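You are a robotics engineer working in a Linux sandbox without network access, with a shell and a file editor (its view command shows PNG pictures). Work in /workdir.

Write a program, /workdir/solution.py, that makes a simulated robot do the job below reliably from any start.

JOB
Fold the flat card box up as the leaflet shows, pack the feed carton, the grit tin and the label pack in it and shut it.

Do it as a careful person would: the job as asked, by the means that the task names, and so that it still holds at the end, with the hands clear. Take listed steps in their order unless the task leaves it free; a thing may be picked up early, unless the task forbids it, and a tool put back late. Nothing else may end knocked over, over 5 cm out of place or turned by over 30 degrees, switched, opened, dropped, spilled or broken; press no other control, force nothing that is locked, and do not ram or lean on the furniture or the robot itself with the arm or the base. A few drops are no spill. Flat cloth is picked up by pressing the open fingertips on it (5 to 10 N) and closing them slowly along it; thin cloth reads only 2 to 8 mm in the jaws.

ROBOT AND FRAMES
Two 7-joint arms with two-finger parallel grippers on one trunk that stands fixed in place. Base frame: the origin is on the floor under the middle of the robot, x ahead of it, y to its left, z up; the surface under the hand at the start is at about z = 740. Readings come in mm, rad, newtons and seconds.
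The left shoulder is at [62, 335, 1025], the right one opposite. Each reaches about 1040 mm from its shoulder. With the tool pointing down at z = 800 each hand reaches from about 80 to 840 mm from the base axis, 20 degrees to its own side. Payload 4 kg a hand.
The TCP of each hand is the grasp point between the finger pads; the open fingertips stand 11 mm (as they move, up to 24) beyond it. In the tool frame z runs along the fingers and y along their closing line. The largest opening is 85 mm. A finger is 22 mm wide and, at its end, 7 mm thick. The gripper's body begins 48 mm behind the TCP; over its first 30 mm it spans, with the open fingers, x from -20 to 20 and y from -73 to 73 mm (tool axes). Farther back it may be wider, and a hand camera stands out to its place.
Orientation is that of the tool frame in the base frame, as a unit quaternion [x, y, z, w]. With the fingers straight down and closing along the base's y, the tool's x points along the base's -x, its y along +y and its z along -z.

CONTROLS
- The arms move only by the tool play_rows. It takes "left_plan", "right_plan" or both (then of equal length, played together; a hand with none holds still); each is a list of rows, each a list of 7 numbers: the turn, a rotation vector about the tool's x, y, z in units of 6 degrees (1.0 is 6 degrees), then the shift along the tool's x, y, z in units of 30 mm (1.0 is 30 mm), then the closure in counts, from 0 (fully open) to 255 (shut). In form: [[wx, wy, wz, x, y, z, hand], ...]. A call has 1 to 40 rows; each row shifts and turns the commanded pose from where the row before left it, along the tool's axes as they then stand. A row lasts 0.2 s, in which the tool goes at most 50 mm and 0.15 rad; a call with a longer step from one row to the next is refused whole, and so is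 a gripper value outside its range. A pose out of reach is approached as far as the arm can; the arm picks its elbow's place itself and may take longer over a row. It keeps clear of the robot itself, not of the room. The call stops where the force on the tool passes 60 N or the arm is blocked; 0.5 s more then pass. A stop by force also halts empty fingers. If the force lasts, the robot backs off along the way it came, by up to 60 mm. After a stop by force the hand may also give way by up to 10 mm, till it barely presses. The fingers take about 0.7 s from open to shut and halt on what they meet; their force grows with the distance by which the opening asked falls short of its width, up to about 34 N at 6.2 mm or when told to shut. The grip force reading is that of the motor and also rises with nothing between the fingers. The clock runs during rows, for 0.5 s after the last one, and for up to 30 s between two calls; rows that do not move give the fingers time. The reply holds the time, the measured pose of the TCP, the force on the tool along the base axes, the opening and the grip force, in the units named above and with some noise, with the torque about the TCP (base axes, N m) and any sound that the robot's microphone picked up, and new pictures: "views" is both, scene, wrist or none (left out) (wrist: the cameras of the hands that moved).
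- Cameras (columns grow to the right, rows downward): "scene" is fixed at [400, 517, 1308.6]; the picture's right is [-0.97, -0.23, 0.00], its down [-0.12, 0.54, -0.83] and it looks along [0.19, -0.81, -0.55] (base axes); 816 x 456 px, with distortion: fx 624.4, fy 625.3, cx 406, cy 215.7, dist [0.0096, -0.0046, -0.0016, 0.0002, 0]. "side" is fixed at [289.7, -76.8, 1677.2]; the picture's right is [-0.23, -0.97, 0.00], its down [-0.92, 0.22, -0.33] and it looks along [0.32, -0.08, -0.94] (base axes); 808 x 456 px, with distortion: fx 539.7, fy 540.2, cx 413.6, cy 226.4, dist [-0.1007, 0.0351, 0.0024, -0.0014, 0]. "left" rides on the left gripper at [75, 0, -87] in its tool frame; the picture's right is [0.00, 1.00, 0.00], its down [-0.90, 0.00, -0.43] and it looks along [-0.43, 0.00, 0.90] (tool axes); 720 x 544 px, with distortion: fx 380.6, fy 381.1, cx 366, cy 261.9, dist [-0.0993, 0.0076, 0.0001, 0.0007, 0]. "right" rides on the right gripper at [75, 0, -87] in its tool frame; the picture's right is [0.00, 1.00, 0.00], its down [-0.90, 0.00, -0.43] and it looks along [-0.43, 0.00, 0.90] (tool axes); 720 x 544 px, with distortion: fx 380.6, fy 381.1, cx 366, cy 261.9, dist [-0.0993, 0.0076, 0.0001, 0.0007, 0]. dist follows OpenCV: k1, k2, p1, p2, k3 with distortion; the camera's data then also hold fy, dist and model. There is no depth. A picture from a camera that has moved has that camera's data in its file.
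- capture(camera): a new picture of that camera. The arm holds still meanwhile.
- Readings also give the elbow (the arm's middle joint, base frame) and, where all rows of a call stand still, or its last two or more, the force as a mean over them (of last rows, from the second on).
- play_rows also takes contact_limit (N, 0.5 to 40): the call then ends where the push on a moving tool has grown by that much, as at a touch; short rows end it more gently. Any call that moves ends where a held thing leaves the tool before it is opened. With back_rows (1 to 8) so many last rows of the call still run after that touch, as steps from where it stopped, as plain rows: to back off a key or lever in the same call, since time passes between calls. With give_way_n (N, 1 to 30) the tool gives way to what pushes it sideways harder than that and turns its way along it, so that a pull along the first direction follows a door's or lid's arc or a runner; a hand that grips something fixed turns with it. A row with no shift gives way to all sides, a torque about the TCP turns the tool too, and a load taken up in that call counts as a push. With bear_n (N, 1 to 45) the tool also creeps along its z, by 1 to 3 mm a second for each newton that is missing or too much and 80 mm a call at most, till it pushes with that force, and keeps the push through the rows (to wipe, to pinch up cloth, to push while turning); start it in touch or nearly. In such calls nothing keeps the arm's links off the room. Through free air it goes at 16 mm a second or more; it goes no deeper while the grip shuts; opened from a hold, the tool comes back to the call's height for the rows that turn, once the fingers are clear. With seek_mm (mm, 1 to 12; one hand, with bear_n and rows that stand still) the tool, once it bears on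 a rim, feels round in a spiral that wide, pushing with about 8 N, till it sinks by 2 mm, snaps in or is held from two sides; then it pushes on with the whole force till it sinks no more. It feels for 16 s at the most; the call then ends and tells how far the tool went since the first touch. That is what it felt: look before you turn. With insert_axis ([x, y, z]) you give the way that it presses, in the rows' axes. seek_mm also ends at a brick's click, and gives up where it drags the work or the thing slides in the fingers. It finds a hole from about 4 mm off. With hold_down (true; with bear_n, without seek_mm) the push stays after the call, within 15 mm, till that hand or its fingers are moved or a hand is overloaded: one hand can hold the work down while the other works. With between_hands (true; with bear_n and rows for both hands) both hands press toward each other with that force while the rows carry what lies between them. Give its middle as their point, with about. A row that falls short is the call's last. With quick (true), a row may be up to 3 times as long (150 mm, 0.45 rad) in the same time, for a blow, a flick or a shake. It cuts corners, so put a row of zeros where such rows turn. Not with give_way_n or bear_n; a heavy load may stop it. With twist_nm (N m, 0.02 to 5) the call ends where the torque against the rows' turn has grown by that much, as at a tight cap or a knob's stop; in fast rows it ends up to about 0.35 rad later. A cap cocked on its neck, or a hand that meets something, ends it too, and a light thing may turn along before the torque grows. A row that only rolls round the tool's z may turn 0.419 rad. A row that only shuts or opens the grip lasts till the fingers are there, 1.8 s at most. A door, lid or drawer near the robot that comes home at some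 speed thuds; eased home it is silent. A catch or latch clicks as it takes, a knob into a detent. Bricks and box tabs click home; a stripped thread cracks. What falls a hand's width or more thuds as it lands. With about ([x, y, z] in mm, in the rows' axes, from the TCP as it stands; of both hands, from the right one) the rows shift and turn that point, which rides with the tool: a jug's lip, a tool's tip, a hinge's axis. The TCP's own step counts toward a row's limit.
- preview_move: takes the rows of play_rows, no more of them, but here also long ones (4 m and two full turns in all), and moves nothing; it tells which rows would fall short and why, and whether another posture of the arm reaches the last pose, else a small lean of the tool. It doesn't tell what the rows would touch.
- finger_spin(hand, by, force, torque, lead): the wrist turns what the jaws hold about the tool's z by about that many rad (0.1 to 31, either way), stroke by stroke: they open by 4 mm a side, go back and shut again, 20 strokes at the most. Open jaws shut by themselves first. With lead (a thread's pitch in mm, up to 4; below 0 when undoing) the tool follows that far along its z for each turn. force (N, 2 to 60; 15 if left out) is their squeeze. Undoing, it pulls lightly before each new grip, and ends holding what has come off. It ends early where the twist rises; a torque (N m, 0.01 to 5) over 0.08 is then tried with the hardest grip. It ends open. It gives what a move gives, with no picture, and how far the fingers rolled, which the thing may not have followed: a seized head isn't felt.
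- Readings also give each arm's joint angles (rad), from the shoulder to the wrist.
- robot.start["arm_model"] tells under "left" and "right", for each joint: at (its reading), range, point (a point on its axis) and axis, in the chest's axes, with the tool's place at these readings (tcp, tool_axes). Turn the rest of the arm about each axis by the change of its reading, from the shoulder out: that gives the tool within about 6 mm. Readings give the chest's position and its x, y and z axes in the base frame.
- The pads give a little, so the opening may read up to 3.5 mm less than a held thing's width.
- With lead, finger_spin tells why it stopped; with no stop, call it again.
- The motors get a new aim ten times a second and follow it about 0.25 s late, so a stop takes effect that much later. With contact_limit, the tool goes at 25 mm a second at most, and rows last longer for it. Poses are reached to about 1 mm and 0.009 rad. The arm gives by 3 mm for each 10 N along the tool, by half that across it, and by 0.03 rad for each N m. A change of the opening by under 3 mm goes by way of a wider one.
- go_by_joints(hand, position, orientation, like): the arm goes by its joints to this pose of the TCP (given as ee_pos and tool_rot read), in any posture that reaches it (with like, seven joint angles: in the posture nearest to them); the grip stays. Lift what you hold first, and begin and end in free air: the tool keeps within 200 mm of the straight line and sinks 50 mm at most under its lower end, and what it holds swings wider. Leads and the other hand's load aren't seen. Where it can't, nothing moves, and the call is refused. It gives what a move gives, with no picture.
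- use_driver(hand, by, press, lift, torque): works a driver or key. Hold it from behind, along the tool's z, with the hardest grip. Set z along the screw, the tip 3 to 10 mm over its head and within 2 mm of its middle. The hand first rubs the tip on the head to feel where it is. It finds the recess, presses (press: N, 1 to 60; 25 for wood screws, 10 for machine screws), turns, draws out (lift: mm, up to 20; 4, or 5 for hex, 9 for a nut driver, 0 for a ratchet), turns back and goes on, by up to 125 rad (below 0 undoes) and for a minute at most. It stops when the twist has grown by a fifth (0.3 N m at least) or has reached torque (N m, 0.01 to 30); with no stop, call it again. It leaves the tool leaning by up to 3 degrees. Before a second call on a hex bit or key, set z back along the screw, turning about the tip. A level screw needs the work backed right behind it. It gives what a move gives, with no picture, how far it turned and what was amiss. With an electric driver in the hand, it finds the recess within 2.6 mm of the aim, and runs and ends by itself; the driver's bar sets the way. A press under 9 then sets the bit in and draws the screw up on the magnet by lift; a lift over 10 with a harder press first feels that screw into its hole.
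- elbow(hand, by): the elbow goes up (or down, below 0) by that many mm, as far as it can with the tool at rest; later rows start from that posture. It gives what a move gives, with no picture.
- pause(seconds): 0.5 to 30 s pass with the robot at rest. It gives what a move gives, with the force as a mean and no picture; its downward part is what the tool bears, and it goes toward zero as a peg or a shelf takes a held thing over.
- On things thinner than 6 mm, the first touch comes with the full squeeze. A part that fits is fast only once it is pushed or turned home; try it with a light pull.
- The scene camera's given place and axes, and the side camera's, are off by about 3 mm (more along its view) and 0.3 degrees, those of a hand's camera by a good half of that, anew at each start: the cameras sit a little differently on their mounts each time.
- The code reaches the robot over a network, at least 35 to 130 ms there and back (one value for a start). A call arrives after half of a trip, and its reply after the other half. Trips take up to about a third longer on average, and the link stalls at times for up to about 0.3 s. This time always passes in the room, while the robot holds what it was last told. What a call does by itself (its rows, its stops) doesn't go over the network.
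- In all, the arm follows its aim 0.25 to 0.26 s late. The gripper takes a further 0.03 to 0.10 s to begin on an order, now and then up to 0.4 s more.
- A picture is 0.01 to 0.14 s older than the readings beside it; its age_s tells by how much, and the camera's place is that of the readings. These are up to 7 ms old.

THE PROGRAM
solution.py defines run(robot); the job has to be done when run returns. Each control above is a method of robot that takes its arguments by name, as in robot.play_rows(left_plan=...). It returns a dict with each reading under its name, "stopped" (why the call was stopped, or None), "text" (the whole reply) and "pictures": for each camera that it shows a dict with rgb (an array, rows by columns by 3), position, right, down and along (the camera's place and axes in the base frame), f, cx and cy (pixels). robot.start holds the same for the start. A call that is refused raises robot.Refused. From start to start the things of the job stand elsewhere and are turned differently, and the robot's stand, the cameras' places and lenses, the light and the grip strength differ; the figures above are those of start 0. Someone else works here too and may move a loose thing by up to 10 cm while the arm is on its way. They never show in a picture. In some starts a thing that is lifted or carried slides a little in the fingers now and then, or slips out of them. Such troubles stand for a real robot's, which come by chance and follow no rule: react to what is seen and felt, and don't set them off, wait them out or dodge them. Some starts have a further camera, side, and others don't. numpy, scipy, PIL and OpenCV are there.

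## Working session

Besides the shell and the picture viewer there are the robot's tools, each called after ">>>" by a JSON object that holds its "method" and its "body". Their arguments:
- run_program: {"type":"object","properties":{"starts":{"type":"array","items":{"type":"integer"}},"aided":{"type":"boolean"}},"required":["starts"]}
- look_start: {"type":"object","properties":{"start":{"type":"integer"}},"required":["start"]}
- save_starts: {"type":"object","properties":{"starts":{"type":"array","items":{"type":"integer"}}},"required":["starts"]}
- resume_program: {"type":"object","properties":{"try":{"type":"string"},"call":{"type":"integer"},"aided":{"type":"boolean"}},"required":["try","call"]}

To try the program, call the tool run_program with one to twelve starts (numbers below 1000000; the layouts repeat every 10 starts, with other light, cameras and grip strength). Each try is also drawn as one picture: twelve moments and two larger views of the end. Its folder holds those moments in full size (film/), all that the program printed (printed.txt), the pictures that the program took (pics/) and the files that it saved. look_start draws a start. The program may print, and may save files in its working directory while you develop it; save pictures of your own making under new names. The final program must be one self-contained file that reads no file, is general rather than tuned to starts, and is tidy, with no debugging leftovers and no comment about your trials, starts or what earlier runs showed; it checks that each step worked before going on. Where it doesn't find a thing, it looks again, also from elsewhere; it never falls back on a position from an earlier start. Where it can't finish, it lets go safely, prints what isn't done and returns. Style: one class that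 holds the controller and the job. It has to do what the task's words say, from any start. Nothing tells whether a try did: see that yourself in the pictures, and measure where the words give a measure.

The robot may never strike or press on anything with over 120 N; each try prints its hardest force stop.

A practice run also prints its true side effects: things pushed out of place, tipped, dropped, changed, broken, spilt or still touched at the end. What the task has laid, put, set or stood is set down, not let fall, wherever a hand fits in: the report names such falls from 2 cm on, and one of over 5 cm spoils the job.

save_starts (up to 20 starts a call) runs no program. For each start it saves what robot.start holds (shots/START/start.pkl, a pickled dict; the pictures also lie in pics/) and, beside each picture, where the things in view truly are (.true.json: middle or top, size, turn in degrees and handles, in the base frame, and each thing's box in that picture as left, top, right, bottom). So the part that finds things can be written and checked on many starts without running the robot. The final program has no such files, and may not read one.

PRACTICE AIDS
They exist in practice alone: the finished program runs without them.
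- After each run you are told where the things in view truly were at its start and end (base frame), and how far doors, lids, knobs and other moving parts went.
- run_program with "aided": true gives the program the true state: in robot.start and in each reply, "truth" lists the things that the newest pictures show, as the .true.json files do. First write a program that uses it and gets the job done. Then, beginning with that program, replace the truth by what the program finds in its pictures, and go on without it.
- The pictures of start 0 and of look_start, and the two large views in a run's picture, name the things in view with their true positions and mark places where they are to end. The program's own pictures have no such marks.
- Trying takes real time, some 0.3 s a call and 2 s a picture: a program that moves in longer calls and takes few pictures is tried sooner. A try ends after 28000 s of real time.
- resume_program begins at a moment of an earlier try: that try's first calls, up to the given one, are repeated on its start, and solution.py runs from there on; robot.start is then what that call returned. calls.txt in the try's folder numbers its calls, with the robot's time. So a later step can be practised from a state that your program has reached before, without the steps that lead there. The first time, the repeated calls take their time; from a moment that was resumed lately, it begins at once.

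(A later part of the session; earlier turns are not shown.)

>>> {"method": "run_program", "body": {"starts": [0,1,2,3,4,5,6,7,8,9], "aided": true}}

```text
start 0: the program ran to its end; ended at 907 s after 459 calls; force stops 0; side effects: none; picture: runs/052_start0/film.png
truly, at the start (base frame, mm): flat card box middle [523.0, -253.0, 741.0], turned -3.0 degrees; feed carton middle [643.0, 53.0, 749.0], turned 148.0 degrees; flat card box inside top [523.0, -251.0, 743.0], turned -3.0 degrees; grit tin middle [704.0, -104.0, 749.0], turned -10.0 degrees; label pack middle [714.0, -265.0, 749.0], turned -71.0 degrees; flat card box left front ear middle [412.0, -345.0, 741.0], turned to -0.0 degrees (shut 90.0, open 0.0); flat card box left side middle [417.0, -248.0, 741.0], turned to -0.0 degrees (shut 90.0, open 0.0); flat card box front wall middle [518.0, -349.0, 741.0], turned to -0.0 degrees (shut 90.0, open 0.0); flat card box wall top middle [517.0, -377.0, 741.0], turned to -0.0 degrees (shut 90.0, open 0.0); flat card box inner wall middle [516.0, -404.0, 741.0], turned to 0.0 degrees (shut 90.0, open 0.0); flat card box lid flap middle [536.0, 20.0, 741.0], turned to 0.0 degrees (shut 90.0, open 0.0); flat card box left lid wing middle [437.0, -58.0, 741.0], turned to 0.0 degrees (shut 90.0, open 0.0); flat card box left back ear middle [422.0, -152.0, 741.0], turned to 0.0 degrees (shut 90.0, open 0.0); flat card box right front ear middle [624.0, -355.0, 741.0], turned to -0.0 degrees (shut 90.0, open 0.0); flat card box lid middle [532.0, -66.0, 741.0], turned to -0.0 degrees (shut 90.0, open 0.0); flat card box back wall middle [528.0, -157.0, 741.0], turned to -0.0 degrees (shut 90.0, open 0.0)
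truly, at the end (base frame, mm): flat card box middle [442.0, -186.0, 741.0], turned -12.0 degrees; feed carton middle [643.0, 53.0, 749.0], turned 148.0 degrees; flat card box inside top [442.0, -185.0, 743.0], turned -12.0 degrees; grit tin middle [704.0, -104.0, 749.0], turned -10.0 degrees; label pack middle [452.0, -229.0, 752.0], turned -11.0 degrees; flat card box left lid wing middle [407.0, 16.0, 760.0], turned to 91.5 degrees (shut 90.0, open 0.0); flat card box wall top middle [427.0, -253.0, 791.0], turned to 78.0 degrees (shut 90.0, open 0.0); flat card box lid flap middle [498.0, 72.0, 758.0], turned to 55.9 degrees (shut 90.0, open 0.0); flat card box left front ear middle [375.0, -242.0, 767.0], turned to 89.6 degrees (shut 90.0, open 0.0); flat card box front wall middle [426.0, -256.0, 766.0], turned to 89.5 degrees (shut 90.0, open 0.0); flat card box inner wall middle [428.0, -250.0, 768.0], turned to 101.0 degrees (shut 90.0, open 0.0); flat card box lid middle [481.0, -3.0, 741.0], turned to -0.0 degrees (shut 90.0, open 0.0); flat card box right front ear middle [478.0, -264.0, 767.0], turned to 89.6 degrees (shut 90.0, open 0.0); flat card box right lid wing middle [556.0, -17.0, 760.0], turned to 93.1 degrees (shut 90.0, open 0.0); flat card box left side middle [361.0, -169.0, 766.0], turned to 88.6 degrees (shut 90.0, open 0.0); flat card box left back ear middle [401.0, -114.0, 767.0], turned to 102.6 degrees (shut 90.0, open 0.0)
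truly, parts that move: flat card box left front ear turns from 90 (shut) to 0 (open) degrees: -0 at the start, -17.3 to 150.7 on the way, 89.6 at the end; flat card box left side turns from 90 (shut) to 0 (open) degrees: -0 at the start, -0 to 142.2 on the way, 88.6 at the end; flat card box front wall turns from 90 (shut) to 0 (open) degrees: -0 at the start, -0.1 to 90.7 on the way, 89.5 at the end; flat card box wall top turns from 90 (shut) to 0 (open) degrees: -0 at the start, -0 to 80.1 on the way, 78 at the end; flat card box inner wall turns from 90 (shut) to 0 (open) degrees: 0 at the start, 0 to 142.2 on the way, 101 at the end; flat card box lid flap turns from 90 (shut) to 0 (open) degrees: 0 at the start, 0 to 109.8 on the way, 55.9 at the end; flat card box left lid wing turns from 90 (shut) to 0 (open) degrees: 0 at the start, 0 to 159.3 on the way, 91.5 at the end; flat card box left back ear turns from 90 (shut) to 0 (open) degrees: 0 at the start, -17.3 to 172 on the way, 102.6 at the end
Setback in locking the front wall: the edge slid off the fingers
  at call 99
Setback in locking the front wall: the edge slid off the fingers
  at call 121
Setback in packing the label pack: it doesn't lie at its spot
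  at call 283
Setback in packing the label pack: no hand gets round it
  at call 333
Setback in packing the label pack: no hand gets round it
  at call 394
Setback in packing the label pack: no hand gets round it
  at call 455
Not done: packing the label pack; packing the grit tin; packing the feed carton; raising the lid; shutting the lid
calls 459 t 906.5 cpu 62 wall 1661

start 1: the program ran to its end; ended at 539 s after 262 calls; force stops 0; side effects: none; picture: runs/052_start1/film.png
truly, at the start (base frame, mm): flat card box middle [533.0, -49.0, 741.0], turned 9.0 degrees; feed carton middle [764.0, 108.0, 749.0], turned 61.0 degrees; flat card box inside top [533.0, -47.0, 743.0], turned 9.0 degrees; grit tin middle [709.0, 216.0, 749.0], turned 13.0 degrees; label pack middle [724.0, -26.0, 749.0], turned -91.0 degrees; flat card box front wall middle [549.0, -144.0, 741.0], turned to -0.0 degrees (shut 90.0, open 0.0); flat card box wall top middle [553.0, -171.0, 741.0], turned to -0.0 degrees (shut 90.0, open 0.0); flat card box inner wall middle [557.0, -199.0, 741.0], turned to 0.0 degrees (shut 90.0, open 0.0); flat card box left front ear middle [444.0, -162.0, 741.0], turned to -0.0 degrees (shut 90.0, open 0.0); flat card box left side middle [428.0, -66.0, 741.0], turned to -0.0 degrees (shut 90.0, open 0.0); flat card box right front ear middle [653.0, -128.0, 741.0], turned to -0.0 degrees (shut 90.0, open 0.0); flat card box right side middle [638.0, -32.0, 741.0], turned to -0.0 degrees (shut 90.0, open 0.0); flat card box back wall middle [518.0, 46.0, 741.0], turned to -0.0 degrees (shut 90.0, open 0.0); flat card box left back ear middle [413.0, 29.0, 741.0], turned to 0.0 degrees (shut 90.0, open 0.0); flat card box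 lid flap middle [490.0, 221.0, 741.0], turned to 0.0 degrees (shut 90.0, open 0.0); flat card box right back ear middle [623.0, 63.0, 741.0], turned to 0.0 degrees (shut 90.0, open 0.0)
truly, at the end (base frame, mm): flat card box middle [521.0, -45.0, 741.0], turned 0.0 degrees; feed carton middle [764.0, 108.0, 749.0], turned 61.0 degrees; flat card box inside top [521.0, -43.0, 743.0], turned 0.0 degrees; grit tin middle [709.0, 216.0, 749.0], turned 13.0 degrees; label pack middle [538.0, -86.0, 752.0], turned -179.0 degrees; flat card box left lid wing middle [444.0, 145.0, 760.0], turned to 91.6 degrees (shut 90.0, open 0.0); flat card box wall top middle [521.0, -113.0, 791.0], turned to 78.6 degrees (shut 90.0, open 0.0); flat card box lid flap middle [520.0, 220.0, 758.0], turned to 56.0 degrees (shut 90.0, open 0.0); flat card box left front ear middle [468.0, -113.0, 766.0], turned to 89.6 degrees (shut 90.0, open 0.0); flat card box front wall middle [521.0, -116.0, 766.0], turned to 89.5 degrees (shut 90.0, open 0.0); flat card box inner wall middle [521.0, -109.0, 768.0], turned to 100.4 degrees (shut 90.0, open 0.0); flat card box lid middle [520.0, 143.0, 742.0], turned to -0.0 degrees (shut 90.0, open 0.0); flat card box right front ear middle [574.0, -113.0, 766.0], turned to 89.6 degrees (shut 90.0, open 0.0); flat card box right lid wing middle [597.0, 146.0, 760.0], turned to 90.6 degrees (shut 90.0, open 0.0); flat card box left side middle [439.0, -45.0, 766.0], turned to 89.4 degrees (shut 90.0, open 0.0); flat card box left back ear middle [466.0, 22.0, 766.0], turned to 93.1 degrees (shut 90.0, open 0.0)
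truly, parts that move: flat card box front wall turns from 90 (shut) to 0 (open) degrees: -0 at the start, -0.1 to 90.6 on the way, 89.5 at the end; flat card box wall top turns from 90 (shut) to 0 (open) degrees: -0 at the start, -0 to 80.4 on the way, 78.6 at the end; flat card box inner wall turns from 90 (shut) to 0 (open) degrees: 0 at the start, 0 to 142.9 on the way, 100.4 at the end; flat card box left front ear turns from 90 (shut) to 0 (open) degrees: -0 at the start, -13.4 to 149.9 on the way, 89.6 at the end; flat card box left side turns from 90 (shut) to 0 (open) degrees: -0 at the start, -0 to 141 on the way, 89.4 at the end; flat card box right front ear turns from 90 (shut) to 0 (open) degrees: -0 at the start, -4.9 to 148.5 on the way, 89.6 at the end; flat card box right side turns from 90 (shut) to 0 (open) degrees: -0 at the start, -0 to 136.9 on the way, 89.1 at the end; flat card box back wall turns from 90 (shut) to 0 (open) degrees: -0 at the start, -0.5 to 0.6 on the way, 0 at the end
Setback in packing the label pack: it doesn't lie at its spot
  at call 226
Setback in packing the label pack: no hand gets round it
  at call 238
Setback in packing the label pack: no hand gets round it
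  at call 248
Setback in packing the label pack: no hand gets round it
  at call 258
Not done: packing the label pack; packing the grit tin; packing the feed carton; raising the lid; shutting the lid
calls 262 t 538.8 cpu 34 wall 1031

start 2: the program ran to its end; ended at 621 s after 326 calls; force stops 0; side effects: none; picture: runs/052_start2/film.png
truly, at the start (base frame, mm): flat card box middle [658.0, -100.0, 741.0], turned -178.0 degrees; feed carton middle [669.0, 166.0, 749.0], turned 99.0 degrees; flat card box inside top [658.0, -102.0, 743.0], turned -178.0 degrees; grit tin middle [774.0, 182.0, 749.0], turned 176.0 degrees; label pack middle [832.0, 28.0, 749.0], turned 89.0 degrees; flat card box right back ear middle [554.0, -199.0, 741.0], turned to 0.0 degrees (shut 90.0, open 0.0); flat card box right lid wing middle [568.0, -293.0, 741.0], turned to 0.0 degrees (shut 90.0, open 0.0); flat card box right side middle [551.0, -103.0, 741.0], turned to -0.0 degrees (shut 90.0, open 0.0); flat card box lid middle [663.0, -288.0, 741.0], turned to 0.0 degrees (shut 90.0, open 0.0); flat card box back wall middle [660.0, -197.0, 741.0], turned to -0.0 degrees (shut 90.0, open 0.0); flat card box inner wall middle [653.0, 51.0, 741.0], turned to 0.0 degrees (shut 90.0, open 0.0); flat card box right front ear middle [549.0, -6.0, 741.0], turned to -0.0 degrees (shut 90.0, open 0.0); flat card box lid flap middle [666.0, -374.0, 741.0], turned to 0.0 degrees (shut 90.0, open 0.0); flat card box wall top middle [654.0, 24.0, 741.0], turned to -0.0 degrees (shut 90.0, open 0.0); flat card box front wall middle [655.0, -4.0, 741.0], turned to -0.0 degrees (shut 90.0, open 0.0); flat card box left lid wing middle [759.0, -288.0, 741.0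], turned to 0.0 degrees (shut 90.0, open 0.0)
truly, at the end (base frame, mm): flat card box middle [621.0, -13.0, 741.0], turned -180.0 degrees; feed carton middle [669.0, 166.0, 749.0], turned 99.0 degrees; flat card box inside top [621.0, -14.0, 743.0], turned -180.0 degrees; grit tin middle [774.0, 182.0, 749.0], turned 176.0 degrees; label pack middle [640.0, 27.0, 752.0], turned 179.0 degrees; flat card box right lid wing middle [546.0, -203.0, 760.0], turned to 92.2 degrees (shut 90.0, open 0.0); flat card box lid flap middle [623.0, -277.0, 759.0], turned to 58.5 degrees (shut 90.0, open 0.0); flat card box wall top middle [621.0, 56.0, 791.0], turned to 85.8 degrees (shut 90.0, open 0.0); flat card box right front ear middle [569.0, 56.0, 766.0], turned to 89.6 degrees (shut 90.0, open 0.0); flat card box front wall middle [621.0, 59.0, 766.0], turned to 89.4 degrees (shut 90.0, open 0.0); flat card box inner wall middle [621.0, 52.0, 767.0], turned to 93.4 degrees (shut 90.0, open 0.0); flat card box lid middle [622.0, -200.0, 741.0], turned to 0.0 degrees (shut 90.0, open 0.0); flat card box left front ear middle [673.0, 56.0, 766.0], turned to 89.6 degrees (shut 90.0, open 0.0); flat card box left lid wing middle [699.0, -202.0, 760.0], turned to 91.3 degrees (shut 90.0, open 0.0); flat card box right side middle [540.0, -13.0, 766.0], turned to 90.7 degrees (shut 90.0, open 0.0); flat card box right back ear middle [568.0, -80.0, 766.0], turned to 93.0 degrees (shut 90.0, open 0.0)
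truly, parts that move: flat card box right back ear turns from 90 (shut) to 0 (open) degrees: 0 at the start, -20.3 to 172 on the way, 93 at the end; flat card box right lid wing turns from 90 (shut) to 0 (open) degrees: 0 at the start, 0 to 160.4 on the way, 92.2 at the end; flat card box right side turns from 90 (shut) to 0 (open) degrees: -0 at the start, -0 to 143.4 on the way, 90.7 at the end; flat card box lid turns from 90 (shut) to 0 (open) degrees: 0 at the start, -0.4 to 0.2 on the way, 0 at the end; flat card box back wall turns from 90 (shut) to 0 (open) degrees: -0 at the start, -0.9 to 0.5 on the way, -0 at the end; flat card box inner wall turns from 90 (shut) to 0 (open) degrees: 0 at the start, 0 to 149.3 on the way, 93.4 at the end; flat card box right front ear turns from 90 (shut) to 0 (open) degrees: -0 at the start, -20.4 to 148.8 on the way, 89.6 at the end; flat card box lid flap turns from 90 (shut) to 0 (open) degrees: 0 at the start, 0 to 115 on the way, 58.5 at the end
Setback in folding the far wing: stopped in row 1 (left hand): the arm was blocked (hand on something outside); the commanded pose is now the measured one
  at call 210
Setback in packing the label pack: it doesn't lie at its spot
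  at call 291
Setback in packing the label pack: no hand gets round it
  at call 302
Setback in packing the label pack: no hand gets round it
  at call 312
Setback in packing the label pack: no hand gets round it
  at call 322
Not done: packing the label pack; packing the grit tin; packing the feed carton; raising the lid; shutting the lid
calls 326 t 620.8 cpu 35 wall 1229

start 3: the program ran to its end; ended at 524 s after 253 calls; force stops 0; side effects: none; picture: runs/052_start3/film.png
truly, at the start (base frame, mm): flat card box middle [645.0, -249.0, 741.0], turned -176.0 degrees; feed carton middle [709.0, 132.0, 749.0], turned 33.0 degrees; flat card box inside top [645.0, -250.0, 743.0], turned -176.0 degrees; grit tin middle [650.0, 24.0, 749.0], turned 1.0 degrees; label pack middle [797.0, -161.0, 749.0], turned 92.0 degrees; flat card box right back ear middle [545.0, -351.0, 741.0], turned to 0.0 degrees (shut 90.0, open 0.0); flat card box right side middle [539.0, -255.0, 741.0], turned to -0.0 degrees (shut 90.0, open 0.0); flat card box right lid wing middle [562.0, -445.0, 741.0], turned to 0.0 degrees (shut 90.0, open 0.0); flat card box back wall middle [651.0, -345.0, 741.0], turned to -0.0 degrees (shut 90.0, open 0.0); flat card box lid middle [657.0, -436.0, 741.0], turned to 0.0 degrees (shut 90.0, open 0.0); flat card box right front ear middle [533.0, -158.0, 741.0], turned to -0.0 degrees (shut 90.0, open 0.0); flat card box front wall middle [639.0, -153.0, 741.0], turned to -0.0 degrees (shut 90.0, open 0.0); flat card box inner wall middle [636.0, -97.0, 741.0], turned to 0.0 degrees (shut 90.0, open 0.0); flat card box left back ear middle [757.0, -338.0, 741.0], turned to 0.0 degrees (shut 90.0, open 0.0); flat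 card box lid flap middle [662.0, -522.0, 741.0], turned to 0.0 degrees (shut 90.0, open 0.0); flat card box wall top middle [637.0, -125.0, 741.0], turned to -0.0 degrees (shut 90.0, open 0.0)
truly, at the end (base frame, mm): flat card box middle [531.0, -163.0, 742.0], turned -164.0 degrees; feed carton middle [709.0, 132.0, 749.0], turned 33.0 degrees; flat card box inside top [531.0, -164.0, 743.0], turned -164.0 degrees; grit tin middle [650.0, 24.0, 749.0], turned 1.0 degrees; label pack middle [797.0, -161.0, 749.0], turned 92.0 degrees; flat card box wall top middle [512.0, -97.0, 791.0], turned to 78.1 degrees (shut 90.0, open 0.0); flat card box right front ear middle [461.0, -112.0, 766.0], turned to 89.6 degrees (shut 90.0, open 0.0); flat card box right lid wing middle [493.0, -372.0, 742.0], turned to 0.3 degrees (shut 90.0, open 0.0); flat card box front wall middle [511.0, -94.0, 766.0], turned to 89.5 degrees (shut 90.0, open 0.0); flat card box lid flap middle [608.0, -425.0, 742.0], turned to 0.0 degrees (shut 90.0, open 0.0); flat card box inner wall middle [513.0, -100.0, 768.0], turned to 100.9 degrees (shut 90.0, open 0.0); flat card box lid middle [584.0, -342.0, 742.0], turned to 0.0 degrees (shut 90.0, open 0.0); flat card box left front ear middle [562.0, -82.0, 766.0], turned to 89.6 degrees (shut 90.0, open 0.0); flat card box right side middle [452.0, -186.0, 766.0], turned to 89.1 degrees (shut 90.0, open 0.0); flat card box right back ear middle [498.0, -242.0, 766.0], turned to 93.3 degrees (shut 90.0, open 0.0); flat card box back wall middle [558.0, -255.0, 742.0], turned to -0.0 degrees (shut 90.0, open 0.0)
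truly, parts that move: flat card box right back ear turns from 90 (shut) to 0 (open) degrees: 0 at the start, -11.4 to 172 on the way, 93.3 at the end; flat card box right side turns from 90 (shut) to 0 (open) degrees: -0 at the start, -0 to 140 on the way, 89.1 at the end; flat card box right lid wing turns from 90 (shut) to 0 (open) degrees: 0 at the start, 0 to 0.3 on the way, 0.3 at the end; flat card box back wall turns from 90 (shut) to 0 (open) degrees: -0 at the start, -0.4 to 0.5 on the way, -0 at the end; flat card box lid turns from 90 (shut) to 0 (open) degrees: 0 at the start, -0.2 to 0.1 on the way, 0 at the end; flat card box right front ear turns from 90 (shut) to 0 (open) degrees: -0 at the start, -11.4 to 150.1 on the way, 89.6 at the end; flat card box front wall turns from 90 (shut) to 0 (open) degrees: -0 at the start, -0.2 to 90.6 on the way, 89.5 at the end; flat card box inner wall turns from 90 (shut) to 0 (open) degrees: 0 at the start, 0 to 149.4 on the way, 100.9 at the end
Setback in locking the front wall: the edge slid off the fingers
  at call 107
Setback in locking the front wall: the edge slid off the fingers
  at call 127
Setback in folding the far wing: stopped in row 1 (left hand): the arm was blocked (hand on something outside); the commanded pose is now the measured one
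  at call 211
Setback in folding the far wing: stopped in row 1 (left hand): the arm was blocked (hand on something outside); the commanded pose is now the measured one
  at call 224
Setback in folding the far wing: stopped in row 1 (left hand): the arm was blocked (hand on something outside); the commanded pose is now the measured one
  at call 236
Setback in folding the far wing: stopped in row 1 (left hand): the arm was blocked (hand on something outside); the commanded pose is now the measured one
  at call 248
Not done: folding the far wing; folding the near wing; folding the lid's flap; packing the label pack; packing the grit tin; packing the feed carton; raising the lid; shutting the lid
calls 253 t 524.0 cpu 15 wall 1011

start 4: the program ran to its end; ended at 657 s after 387 calls; force stops 0; side effects: none; picture: runs/052_start4/film.png
truly, at the start (base frame, mm): flat card box middle [608.0, -64.0, 741.0], turned 13.0 degrees; feed carton middle [746.0, 172.0, 749.0], turned 88.0 degrees; flat card box inside top [608.0, -62.0, 743.0], turned 13.0 degrees; grit tin middle [782.0, -36.0, 749.0], turned -80.0 degrees; label pack middle [676.0, -314.0, 749.0], turned -167.0 degrees; flat card box lid flap middle [547.0, 203.0, 741.0], turned to 0.0 degrees (shut 90.0, open 0.0); flat card box left front ear middle [527.0, -182.0, 741.0], turned to -0.0 degrees (shut 90.0, open 0.0); flat card box lid middle [566.0, 119.0, 741.0], turned to -0.0 degrees (shut 90.0, open 0.0); flat card box left lid wing middle [473.0, 100.0, 741.0], turned to 0.0 degrees (shut 90.0, open 0.0); flat card box right lid wing middle [659.0, 143.0, 741.0], turned to 0.0 degrees (shut 90.0, open 0.0); flat card box inner wall middle [642.0, -211.0, 741.0],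 turned to 0.0 degrees (shut 90.0, open 0.0); flat card box left side middle [505.0, -87.0, 741.0], turned to -0.0 degrees (shut 90.0, open 0.0); flat card box back wall middle [587.0, 30.0, 741.0], turned to -0.0 degrees (shut 90.0, open 0.0); flat card box wall top middle [636.0, -185.0, 741.0], turned to -0.0 degrees (shut 90.0, open 0.0); flat card box front wall middle [630.0, -157.0, 741.0], turned to -0.0 degrees (shut 90.0, open 0.0); flat card box left back ear middle [484.0, 6.0, 741.0], turned to 0.0 degrees (shut 90.0, open 0.0)
truly, at the end (base frame, mm): flat card box middle [544.0, -84.0, 741.0], turned -1.0 degrees; feed carton middle [746.0, 172.0, 749.0], turned 88.0 degrees; flat card box inside top [544.0, -82.0, 743.0], turned -1.0 degrees; grit tin middle [782.0, -36.0, 749.0], turned -80.0 degrees; label pack middle [562.0, -127.0, 752.0], turned -180.0 degrees; flat card box left lid wing middle [472.0, 108.0, 760.0], turned to 92.6 degrees (shut 90.0, open 0.0); flat card box lid flap middle [549.0, 181.0, 758.0], turned to 56.9 degrees (shut 90.0, open 0.0); flat card box wall top middle [543.0, -153.0, 791.0], turned to 78.9 degrees (shut 90.0, open 0.0); flat card box left front ear middle [490.0, -152.0, 767.0], turned to 89.6 degrees (shut 90.0, open 0.0); flat card box front wall middle [543.0, -156.0, 766.0], turned to 89.5 degrees (shut 90.0, open 0.0); flat card box inner wall middle [543.0, -149.0, 768.0], turned to 100.1 degrees (shut 90.0, open 0.0); flat card box lid middle [548.0, 103.0, 741.0], turned to -0.0 degrees (shut 90.0, open 0.0); flat card box right front ear middle [596.0, -153.0, 767.0], turned to 89.6 degrees (shut 90.0, open 0.0); flat card box right lid wing middle [624.0, 105.0, 760.0], turned to 91.0 degrees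 (shut 90.0, open 0.0); flat card box left side middle [462.0, -83.0, 766.0], turned to 88.7 degrees (shut 90.0, open 0.0); flat card box left back ear middle [491.0, -16.0, 767.0], turned to 93.0 degrees (shut 90.0, open 0.0)
truly, parts that move: flat card box lid flap turns from 90 (shut) to 0 (open) degrees: 0 at the start, 0 to 112.3 on the way, 56.9 at the end; flat card box left front ear turns from 90 (shut) to 0 (open) degrees: -0 at the start, -20.7 to 150.1 on the way, 89.6 at the end; flat card box lid turns from 90 (shut) to 0 (open) degrees: -0 at the start, -0.7 to 0.2 on the way, -0 at the end; flat card box left lid wing turns from 90 (shut) to 0 (open) degrees: 0 at the start, 0 to 161.3 on the way, 92.6 at the end; flat card box right lid wing turns from 90 (shut) to 0 (open) degrees: 0 at the start, 0 to 158.7 on the way, 91 at the end; flat card box inner wall turns from 90 (shut) to 0 (open) degrees: 0 at the start, 0 to 145.6 on the way, 100.1 at the end; flat card box left side turns from 90 (shut) to 0 (open) degrees: -0 at the start, -0 to 143.5 on the way, 88.7 at the end; flat card box back wall turns from 90 (shut) to 0 (open) degrees: -0 at the start, -1 to 0.7 on the way, -0 at the end
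Setback in locking the front wall: its tabs haven't clicked home
  at call 207
Setback in packing the label pack: it doesn't lie at its spot
  at call 351
Setback in packing the label pack: no hand gets round it
  at call 363
Setback in packing the label pack: no hand gets round it
  at call 373
Setback in packing the label pack: no hand gets round it
  at call 383
Not done: packing the label pack; packing the grit tin; packing the feed carton; raising the lid; shutting the lid
calls 387 t 656.5 cpu 39 wall 1365

start 5: the program ran to its end; ended at 539 s after 268 calls; force stops 0; side effects: none; picture: runs/052_start5/film.png
truly, at the start (base frame, mm): flat card box middle [512.0, -74.0, 741.0], turned -18.0 degrees; feed carton middle [727.0, 192.0, 749.0], turned 67.0 degrees; flat card box inside top [513.0, -72.0, 743.0], turned -18.0 degrees; grit tin middle [739.0, 82.0, 749.0], turned -93.0 degrees; label pack middle [630.0, -259.0, 749.0], turned -81.0 degrees; flat card box left lid wing middle [482.0, 137.0, 741.0], turned to 0.0 degrees (shut 90.0, open 0.0); flat card box left back ear middle [442.0, 50.0, 741.0], turned to 0.0 degrees (shut 90.0, open 0.0); flat card box lid middle [572.0, 104.0, 741.0], turned to -0.0 degrees (shut 90.0, open 0.0); flat card box back wall middle [543.0, 17.0, 741.0], turned to -0.0 degrees (shut 90.0, open 0.0); flat card box front wall middle [482.0, -165.0, 741.0], turned to -0.0 degrees (shut 90.0, open 0.0); flat card box wall top middle [473.0, -192.0, 741.0], turned to -0.0 degrees (shut 90.0, open 0.0); flat card box left front ear middle [381.0, -133.0, 741.0], turned to -0.0 degrees (shut 90.0, open 0.0); flat card box inner wall middle [464.0, -218.0, 741.0], turned to 0.0 degrees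 (shut 90.0, open 0.0); flat card box lid flap middle [599.0, 186.0, 741.0], turned to 0.0 degrees (shut 90.0, open 0.0); flat card box left side middle [412.0, -40.0, 741.0], turned to -0.0 degrees (shut 90.0, open 0.0); flat card box right front ear middle [582.0, -200.0, 741.0], turned to -0.0 degrees (shut 90.0, open 0.0)
truly, at the end (base frame, mm): flat card box middle [534.0, -68.0, 742.0], turned -7.0 degrees; feed carton middle [727.0, 192.0, 749.0], turned 67.0 degrees; flat card box inside top [534.0, -67.0, 743.0], turned -7.0 degrees; grit tin middle [739.0, 82.0, 749.0], turned -93.0 degrees; label pack middle [547.0, -111.0, 752.0], turned -6.0 degrees; flat card box left lid wing middle [481.0, 130.0, 760.0], turned to 92.5 degrees (shut 90.0, open 0.0); flat card box wall top middle [525.0, -136.0, 791.0], turned to 78.6 degrees (shut 90.0, open 0.0); flat card box lid flap middle [565.0, 194.0, 758.0], turned to 57.8 degrees (shut 90.0, open 0.0); flat card box left front ear middle [473.0, -130.0, 767.0], turned to 89.6 degrees (shut 90.0, open 0.0); flat card box front wall middle [525.0, -140.0, 766.0], turned to 89.5 degrees (shut 90.0, open 0.0); flat card box inner wall middle [526.0, -133.0, 768.0], turned to 100.4 degrees (shut 90.0, open 0.0); flat card box lid middle [556.0, 118.0, 741.0], turned to 0.0 degrees (shut 90.0, open 0.0); flat card box right front ear middle [578.0, -143.0, 767.0], turned to 89.6 degrees (shut 90.0, open 0.0); flat card box right lid wing middle [632.0, 112.0, 760.0], turned to 92.6 degrees (shut 90.0, open 0.0); flat card box left side middle [452.0, -59.0, 766.0], turned to 88.8 degrees (shut 90.0, open 0.0); flat card box left back ear middle [487.0, 4.0, 767.0], turned to 93.8 degrees (shut 90.0, open 0.0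)
truly, parts that move: flat card box left lid wing turns from 90 (shut) to 0 (open) degrees: 0 at the start, 0 to 161.2 on the way, 92.5 at the end; flat card box left back ear turns from 90 (shut) to 0 (open) degrees: 0 at the start, -19.5 to 172 on the way, 93.8 at the end; flat card box lid turns from 90 (shut) to 0 (open) degrees: -0 at the start, -0.3 to 0.2 on the way, 0 at the end; flat card box back wall turns from 90 (shut) to 0 (open) degrees: -0 at the start, -0.9 to 0.3 on the way, -0 at the end; flat card box front wall turns from 90 (shut) to 0 (open) degrees: -0 at the start, -0.2 to 90.6 on the way, 89.5 at the end; flat card box wall top turns from 90 (shut) to 0 (open) degrees: -0 at the start, -0 to 80.5 on the way, 78.6 at the end; flat card box left front ear turns from 90 (shut) to 0 (open) degrees: -0 at the start, -19.6 to 148.6 on the way, 89.6 at the end; flat card box inner wall turns from 90 (shut) to 0 (open) degrees: 0 at the start, 0 to 147.4 on the way, 100.4 at the end
Setback in packing the label pack: it doesn't lie at its spot
  at call 232
Setback in packing the label pack: no hand gets round it
  at call 244
Setback in packing the label pack: no hand gets round it
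  at call 254
Setback in packing the label pack: no hand gets round it
  at call 264
Not done: packing the label pack; packing the grit tin; packing the feed carton; raising the lid; shutting the lid
calls 268 t 539.4 cpu 32 wall 1016

start 6: the program ran to its end; ended at 566 s after 280 calls; force stops 0; side effects: none; picture: runs/052_start6/film.png
truly, at the start (base frame, mm): flat card box middle [601.0, 90.0, 741.0], turned 172.0 degrees; feed carton middle [792.0, 202.0, 749.0], turned -114.0 degrees; flat card box inside top [601.0, 88.0, 743.0], turned 172.0 degrees; grit tin middle [810.0, -68.0, 749.0], turned -93.0 degrees; label pack middle [732.0, -230.0, 749.0], turned -55.0 degrees; flat card box inner wall middle [624.0, 240.0, 741.0], turned to 0.0 degrees (shut 90.0, open 0.0); flat card box right front ear middle [511.0, 202.0, 741.0], turned to -0.0 degrees (shut 90.0, open 0.0); flat card box wall top middle [620.0, 212.0, 741.0], turned to -0.0 degrees (shut 90.0, open 0.0); red tray middle [590.0, 465.0, 760.0], turned -90.0 degrees; flat card box front wall middle [615.0, 185.0, 741.0], turned to -0.0 degrees (shut 90.0, open 0.0); flat card box lid flap middle [561.0, -181.0, 741.0], turned to 0.0 degrees (shut 90.0, open 0.0); flat card box right lid wing middle [479.0, -85.0, 741.0], turned to 0.0 degrees (shut 90.0, open 0.0); flat card box lid middle [574.0, -96.0, 741.0], turned to 0.0 degrees (shut 90.0, open 0.0); flat card box right side middle [496.0, 105.0, 741.0], turned to -0.0 degrees (shut 90.0, open 0.0); flat card box left front ear middle [720.0, 171.0, 741.0], turned to -0.0 degrees (shut 90.0, open 0.0); flat card box left lid wing middle [668.0, -113.0, 741.0], turned to 0.0 degrees (shut 90.0, open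 0.0)
truly, at the end (base frame, mm): flat card box middle [544.0, 54.0, 742.0], turned -168.0 degrees; feed carton middle [792.0, 202.0, 749.0], turned -114.0 degrees; flat card box inside top [545.0, 53.0, 743.0], turned -168.0 degrees; grit tin middle [810.0, -68.0, 749.0], turned -93.0 degrees; label pack middle [552.0, 95.0, 752.0], turned 11.0 degrees; flat card box right lid wing middle [510.0, -148.0, 760.0], turned to 92.2 degrees (shut 90.0, open 0.0); flat card box wall top middle [530.0, 121.0, 791.0], turned to 78.6 degrees (shut 90.0, open 0.0); flat card box lid flap middle [601.0, -204.0, 758.0], turned to 56.2 degrees (shut 90.0, open 0.0); flat card box right front ear middle [478.0, 110.0, 767.0], turned to 89.6 degrees (shut 90.0, open 0.0); flat card box front wall middle [529.0, 124.0, 766.0], turned to 89.5 degrees (shut 90.0, open 0.0); flat card box inner wall middle [531.0, 118.0, 768.0], turned to 100.4 degrees (shut 90.0, open 0.0); flat card box lid middle [584.0, -129.0, 741.0], turned to 0.0 degrees (shut 90.0, open 0.0); flat card box left front ear middle [581.0, 132.0, 767.0], turned to 89.6 degrees (shut 90.0, open 0.0); flat card box left lid wing middle [660.0, -115.0, 760.0], turned to 90.1 degrees (shut 90.0, open 0.0); flat card box right side middle [464.0, 37.0, 766.0], turned to 88.7 degrees (shut 90.0, open 0.0); flat card box right back ear middle [505.0, -21.0, 767.0], turned to 96.8 degrees (shut 90.0, open 0.0)
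truly, parts that move: flat card box inner wall turns from 90 (shut) to 0 (open) degrees: 0 at the start, 0 to 149.7 on the way, 100.4 at the end; flat card box right front ear turns from 90 (shut) to 0 (open) degrees: -0 at the start, -21.9 to 150.6 on the way, 89.6 at the end; flat card box wall top turns from 90 (shut) to 0 (open) degrees: -0 at the start, -0 to 80.8 on the way, 78.6 at the end; flat card box front wall turns from 90 (shut) to 0 (open) degrees: -0 at the start, -0.2 to 91.5 on the way, 89.5 at the end; flat card box lid flap turns from 90 (shut) to 0 (open) degrees: 0 at the start, 0 to 111.3 on the way, 56.2 at the end; flat card box right lid wing turns from 90 (shut) to 0 (open) degrees: 0 at the start, 0 to 160.5 on the way, 92.2 at the end; flat card box lid turns from 90 (shut) to 0 (open) degrees: 0 at the start, -0.3 to 0.2 on the way, 0 at the end; flat card box right side turns from 90 (shut) to 0 (open) degrees: -0 at the start, -0 to 143.9 on the way, 88.7 at the end
Setback in folding the far side: the edge slid off the fingers
  at call 59
Setback in packing the label pack: it doesn't lie at its spot
  at call 245
Setback in packing the label pack: no hand gets round it
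  at call 256
Setback in packing the label pack: no hand gets round it
  at call 266
Setback in packing the label pack: no hand gets round it
  at call 276
Not done: packing the label pack; packing the grit tin; packing the feed carton; raising the lid; shutting the lid
calls 280 t 565.8 cpu 32 wall 1058

start 7: the program ran to its end; ended at 451 s after 217 calls; force stops 0; side effects: none; picture: runs/052_start7/film.png
truly, at the start (base frame, mm): flat card box middle [576.0, -68.0, 741.0], turned 175.0 degrees; feed carton middle [691.0, 177.0, 749.0], turned 178.0 degrees; flat card box inside top [575.0, -70.0, 743.0], turned 175.0 degrees; grit tin middle [774.0, -88.0, 749.0], turned -1.0 degrees; label pack middle [791.0, 111.0, 749.0], turned 71.0 degrees; flat card box inner wall middle [590.0, 83.0, 741.0], turned to 0.0 degrees (shut 90.0, open 0.0); flat card box right front ear middle [479.0, 39.0, 741.0], turned to -0.0 degrees (shut 90.0, open 0.0); flat card box wall top middle [587.0, 56.0, 741.0], turned to -0.0 degrees (shut 90.0, open 0.0); flat card box front wall middle [584.0, 28.0, 741.0], turned to -0.0 degrees (shut 90.0, open 0.0); flat card box right lid wing middle [463.0, -249.0, 741.0], turned to 0.0 degrees (shut 90.0, open 0.0); flat card box lid middle [558.0, -254.0, 741.0], turned to 0.0 degrees (shut 90.0, open 0.0); flat card box right back ear middle [461.0, -153.0, 741.0], turned to 0.0 degrees (shut 90.0, open 0.0); flat card box back wall middle [567.0, -164.0, 741.0], turned to -0.0 degrees (shut 90.0, open 0.0); red tray middle [590.0, 415.0, 760.0], turned -90.0 degrees; flat card box lid flap middle [550.0, -340.0, 741.0], turned to 0.0 degrees (shut 90.0, open 0.0); flat card box left lid wing middle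 [653.0, -266.0, 741.0], turned to 0.0 degrees (shut 90.0, open 0.0)
truly, at the end (base frame, mm): flat card box middle [552.0, -116.0, 742.0], turned -168.0 degrees; feed carton middle [691.0, 177.0, 749.0], turned 178.0 degrees; flat card box inside top [552.0, -117.0, 743.0], turned -168.0 degrees; grit tin middle [774.0, -88.0, 749.0], turned -1.0 degrees; label pack middle [791.0, 111.0, 749.0], turned 71.0 degrees; flat card box wall top middle [538.0, -49.0, 791.0], turned to 79.0 degrees (shut 90.0, open 0.0); flat card box right front ear middle [486.0, -60.0, 767.0], turned to 89.6 degrees (shut 90.0, open 0.0); flat card box right lid wing middle [498.0, -322.0, 742.0], turned to 0.3 degrees (shut 90.0, open 0.0); flat card box lid flap middle [608.0, -383.0, 742.0], turned to 0.0 degrees (shut 90.0, open 0.0); flat card box front wall middle [537.0, -45.0, 766.0], turned to 89.5 degrees (shut 90.0, open 0.0); flat card box inner wall middle [538.0, -52.0, 768.0], turned to 100.0 degrees (shut 90.0, open 0.0); flat card box lid middle [590.0, -299.0, 741.0], turned to 0.0 degrees (shut 90.0, open 0.0); flat card box left front ear middle [589.0, -38.0, 766.0], turned to 89.6 degrees (shut 90.0, open 0.0); flat card box right side middle [471.0, -133.0, 766.0], turned to 88.7 degrees (shut 90.0, open 0.0); flat card box right back ear middle [512.0, -192.0, 767.0], turned to 93.3 degrees (shut 90.0, open 0.0); flat card box back wall middle [572.0, -210.0, 742.0], turned to -0.0 degrees (shut 90.0, open 0.0)
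truly, parts that move: flat card box inner wall turns from 90 (shut) to 0 (open) degrees: 0 at the start, 0 to 149.3 on the way, 100 at the end; flat card box right front ear turns from 90 (shut) to 0 (open) degrees: -0 at the start, -18.1 to 149.4 on the way, 89.6 at the end; flat card box wall top turns from 90 (shut) to 0 (open) degrees: -0 at the start, -0 to 80.8 on the way, 79 at the end; flat card box front wall turns from 90 (shut) to 0 (open) degrees: -0 at the start, -0.2 to 90.6 on the way, 89.5 at the end; flat card box right lid wing turns from 90 (shut) to 0 (open) degrees: 0 at the start, 0 to 0.3 on the way, 0.3 at the end; flat card box lid turns from 90 (shut) to 0 (open) degrees: 0 at the start, -0.2 to 0.1 on the way, 0 at the end; flat card box right back ear turns from 90 (shut) to 0 (open) degrees: 0 at the start, -18 to 172 on the way, 93.3 at the end; flat card box back wall turns from 90 (shut) to 0 (open) degrees: -0 at the start, -0.3 to 0.6 on the way, -0 at the end
Setback in folding the far wing: stopped in row 1 (left hand): the arm was blocked (hand on something outside); the commanded pose is now the measured one
  at call 175
Setback in folding the far wing: stopped in row 1 (left hand): the arm was blocked (hand on something outside); the commanded pose is now the measured one
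  at call 188
Setback in folding the far wing: stopped in row 1 (left hand): the arm was blocked (hand on something outside); the commanded pose is now the measured one
  at call 200
Setback in folding the far wing: stopped in row 1 (left hand): the arm was blocked (hand on something outside); the commanded pose is now the measured one
  at call 212
Not done: folding the far wing; folding the near wing; folding the lid's flap; packing the label pack; packing the grit tin; packing the feed carton; raising the lid; shutting the lid
calls 217 t 450.8 cpu 14 wall 807

start 8: the program ran to its end; ended at 594 s after 291 calls; force stops 0; side effects: none; picture: runs/052_start8/film.png
truly, at the start (base frame, mm): flat card box middle [543.0, -9.0, 741.0], turned 179.0 degrees; feed carton middle [729.0, 120.0, 749.0], turned 158.0 degrees; flat card box inside top [543.0, -11.0, 743.0], turned 179.0 degrees; grit tin middle [748.0, 40.0, 749.0], turned 23.0 degrees; label pack middle [741.0, -59.0, 749.0], turned 75.0 degrees; flat card box inner wall middle [545.0, 143.0, 741.0], turned to 0.0 degrees (shut 90.0, open 0.0); flat card box right back ear middle [435.0, -103.0, 741.0], turned to 0.0 degrees (shut 90.0, open 0.0); flat card box wall top middle [545.0, 115.0, 741.0], turned to -0.0 degrees (shut 90.0, open 0.0); flat card box right lid wing middle [444.0, -198.0, 741.0], turned to 0.0 degrees (shut 90.0, open 0.0); flat card box right front ear middle [438.0, 90.0, 741.0], turned to -0.0 degrees (shut 90.0, open 0.0); flat card box back wall middle [541.0, -105.0, 741.0], turned to -0.0 degrees (shut 90.0, open 0.0); flat card box front wall middle [544.0, 87.0, 741.0], turned to -0.0 degrees (shut 90.0, open 0.0); flat card box lid middle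 [540.0, -196.0, 741.0], turned to 0.0 degrees (shut 90.0, open 0.0); flat card box right side middle [437.0, -7.0, 741.0], turned to -0.0 degrees (shut 90.0, open 0.0); flat card box lid flap middle [539.0, -283.0, 741.0], turned to 0.0 degrees (shut 90.0, open 0.0); flat card box left front ear middle [650.0, 87.0, 741.0], turned to -0.0 degrees (shut 90.0, open 0.0)
truly, at the end (base frame, mm): flat card box middle [547.0, -12.0, 741.0], turned 179.0 degrees; feed carton middle [742.0, 178.0, 749.0], turned 146.0 degrees; flat card box inside top [547.0, -14.0, 743.0], turned 179.0 degrees; grit tin middle [748.0, 40.0, 749.0], turned 23.0 degrees; label pack middle [566.0, 28.0, 752.0], turned -2.0 degrees; flat card box right lid wing middle [467.0, -201.0, 760.0], turned to 92.3 degrees (shut 90.0, open 0.0); flat card box lid flap middle [542.0, -277.0, 759.0], turned to 58.0 degrees (shut 90.0, open 0.0); flat card box wall top middle [548.0, 56.0, 791.0], turned to 78.8 degrees (shut 90.0, open 0.0); flat card box right front ear middle [496.0, 57.0, 767.0], turned to 89.6 degrees (shut 90.0, open 0.0); flat card box front wall middle [548.0, 59.0, 766.0], turned to 89.5 degrees (shut 90.0, open 0.0); flat card box inner wall middle [548.0, 52.0, 768.0], turned to 100.2 degrees (shut 90.0, open 0.0); flat card box lid middle [544.0, -200.0, 742.0], turned to -0.0 degrees (shut 90.0, open 0.0); flat card box left front ear middle [601.0, 55.0, 767.0], turned to 89.6 degrees (shut 90.0, open 0.0); flat card box left lid wing middle [620.0, -204.0, 760.0], turned to 92.1 degrees (shut 90.0, open 0.0); flat card box right side middle [465.0, -11.0, 766.0], turned to 88.9 degrees (shut 90.0, open 0.0); flat card box right back ear middle [491.0, -78.0, 767.0],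 turned to 92.6 degrees (shut 90.0, open 0.0)
truly, parts that move: flat card box inner wall turns from 90 (shut) to 0 (open) degrees: 0 at the start, 0 to 145.2 on the way, 100.2 at the end; flat card box right back ear turns from 90 (shut) to 0 (open) degrees: 0 at the start, -17.6 to 172 on the way, 92.6 at the end; flat card box wall top turns from 90 (shut) to 0 (open) degrees: -0 at the start, -0 to 80.6 on the way, 78.8 at the end; flat card box right lid wing turns from 90 (shut) to 0 (open) degrees: 0 at the start, 0 to 160.9 on the way, 92.3 at the end; flat card box right front ear turns from 90 (shut) to 0 (open) degrees: -0 at the start, -17.6 to 150 on the way, 89.6 at the end; flat card box back wall turns from 90 (shut) to 0 (open) degrees: -0 at the start, -0.9 to 0.3 on the way, 0 at the end; flat card box front wall turns from 90 (shut) to 0 (open) degrees: -0 at the start, -0.2 to 90.5 on the way, 89.5 at the end; flat card box lid turns from 90 (shut) to 0 (open) degrees: 0 at the start, -0.2 to 0.2 on the way, -0 at the end
Setback in locking the front wall: the edge slid off the fingers
  at call 96
Setback in locking the front wall: the edge slid off the fingers
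  at call 113
Setback in packing the label pack: it doesn't lie at its spot
  at call 256
Setback in packing the label pack: no hand gets round it
  at call 267
Setback in packing the label pack: no hand gets round it
  at call 277
Setback in packing the label pack: no hand gets round it
  at call 287
Not done: packing the label pack; packing the grit tin; packing the feed carton; raising the lid; shutting the lid
calls 291 t 593.6 cpu 37 wall 1110

start 9: the program ran to its end; ended at 559 s after 272 calls; force stops 0; side effects: none; picture: runs/052_start9/film.png
truly, at the start (base frame, mm): flat card box middle [470.0, 14.0, 741.0], turned -179.0 degrees; feed carton middle [697.0, 65.0, 749.0], turned 150.0 degrees; flat card box inside top [470.0, 12.0, 743.0], turned -179.0 degrees; grit tin middle [661.0, -39.0, 749.0], turned -87.0 degrees; label pack middle [702.0, -180.0, 749.0], turned -69.0 degrees; flat card box inner wall middle [466.0, 165.0, 741.0], turned to 0.0 degrees (shut 90.0, open 0.0); flat card box wall top middle [467.0, 138.0, 741.0], turned to -0.0 degrees (shut 90.0, open 0.0); flat card box front wall middle [467.0, 110.0, 741.0], turned to -0.0 degrees (shut 90.0, open 0.0); flat card box lid flap middle [476.0, -260.0, 741.0], turned to 0.0 degrees (shut 90.0, open 0.0); flat card box left front ear middle [573.0, 114.0, 741.0], turned to -0.0 degrees (shut 90.0, open 0.0); flat card box lid middle [474.0, -173.0, 741.0], turned to 0.0 degrees (shut 90.0, open 0.0); red tray middle [490.0, 365.0, 760.0], turned -90.0 degrees; flat card box left lid wing middle [570.0, -174.0, 741.0], turned to 0.0 degrees (shut 90.0, open 0.0); flat card box right lid wing middle [379.0, -179.0, 741.0], turned to 0.0 degrees (shut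 90.0, open 0.0); flat card box right front ear middle [361.0, 109.0, 741.0], turned to -0.0 degrees (shut 90.0, open 0.0); flat card box back wall middle [472.0, -83.0, 741.0], turned to -0.0 degrees (shut 90.0, open 0.0)
truly, at the end (base frame, mm): flat card box middle [531.0, -18.0, 741.0], turned 168.0 degrees; feed carton middle [697.0, 65.0, 749.0], turned 150.0 degrees; flat card box inside top [530.0, -19.0, 743.0], turned 168.0 degrees; grit tin middle [661.0, -39.0, 749.0], turned -87.0 degrees; label pack middle [556.0, 19.0, 752.0], turned -13.0 degrees; flat card box right lid wing middle [416.0, -187.0, 760.0], turned to 92.2 degrees (shut 90.0, open 0.0); flat card box lid flap middle [474.0, -276.0, 758.0], turned to 56.4 degrees (shut 90.0, open 0.0); flat card box wall top middle [545.0, 49.0, 791.0], turned to 79.0 degrees (shut 90.0, open 0.0); flat card box right front ear middle [494.0, 61.0, 767.0], turned to 89.6 degrees (shut 90.0, open 0.0); flat card box front wall middle [546.0, 53.0, 766.0], turned to 89.5 degrees (shut 90.0, open 0.0); flat card box inner wall middle [545.0, 46.0, 768.0], turned to 100.0 degrees (shut 90.0, open 0.0); flat card box lid middle [491.0, -200.0, 742.0], turned to -0.0 degrees (shut 90.0, open 0.0); flat card box left front ear middle [597.0, 38.0, 767.0], turned to 89.6 degrees (shut 90.0, open 0.0); flat card box left lid wing middle [564.0, -220.0, 760.0], turned to 93.0 degrees (shut 90.0, open 0.0); flat card box right side middle [451.0, 0.0, 766.0], turned to 88.8 degrees (shut 90.0, open 0.0); flat card box right back ear middle [463.0, -71.0, 767.0], turned to 92.6 degrees (shut 90.0, open 0.0)
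truly, parts that move: flat card box inner wall turns from 90 (shut) to 0 (open) degrees: 0 at the start, 0 to 146 on the way, 100 at the end; flat card box wall top turns from 90 (shut) to 0 (open) degrees: -0 at the start, -0 to 80.9 on the way, 79 at the end; flat card box front wall turns from 90 (shut) to 0 (open) degrees: -0 at the start, -0.2 to 90.5 on the way, 89.5 at the end; flat card box lid flap turns from 90 (shut) to 0 (open) degrees: 0 at the start, 0 to 111.7 on the way, 56.4 at the end; flat card box left front ear turns from 90 (shut) to 0 (open) degrees: -0 at the start, -11.8 to 148.3 on the way, 89.6 at the end; flat card box lid turns from 90 (shut) to 0 (open) degrees: 0 at the start, -0.2 to 0.2 on the way, -0 at the end; flat card box left lid wing turns from 90 (shut) to 0 (open) degrees: 0 at the start, 0 to 161.9 on the way, 93 at the end; flat card box right lid wing turns from 90 (shut) to 0 (open) degrees: 0 at the start, 0 to 160.2 on the way, 92.2 at the end
Setback in locking the front wall: the edge slid off the fingers
  at call 95
Setback in packing the label pack: it doesn't lie at its spot
  at call 236
Setback in packing the label pack: no hand gets round it
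  at call 248
Setback in packing the label pack: no hand gets round it
  at call 258
Setback in packing the label pack: no hand gets round it
  at call 268
Not done: packing the label pack; packing the grit tin; packing the feed carton; raising the lid; shutting the lid
calls 272 t 559.2 cpu 33 wall 1111
```

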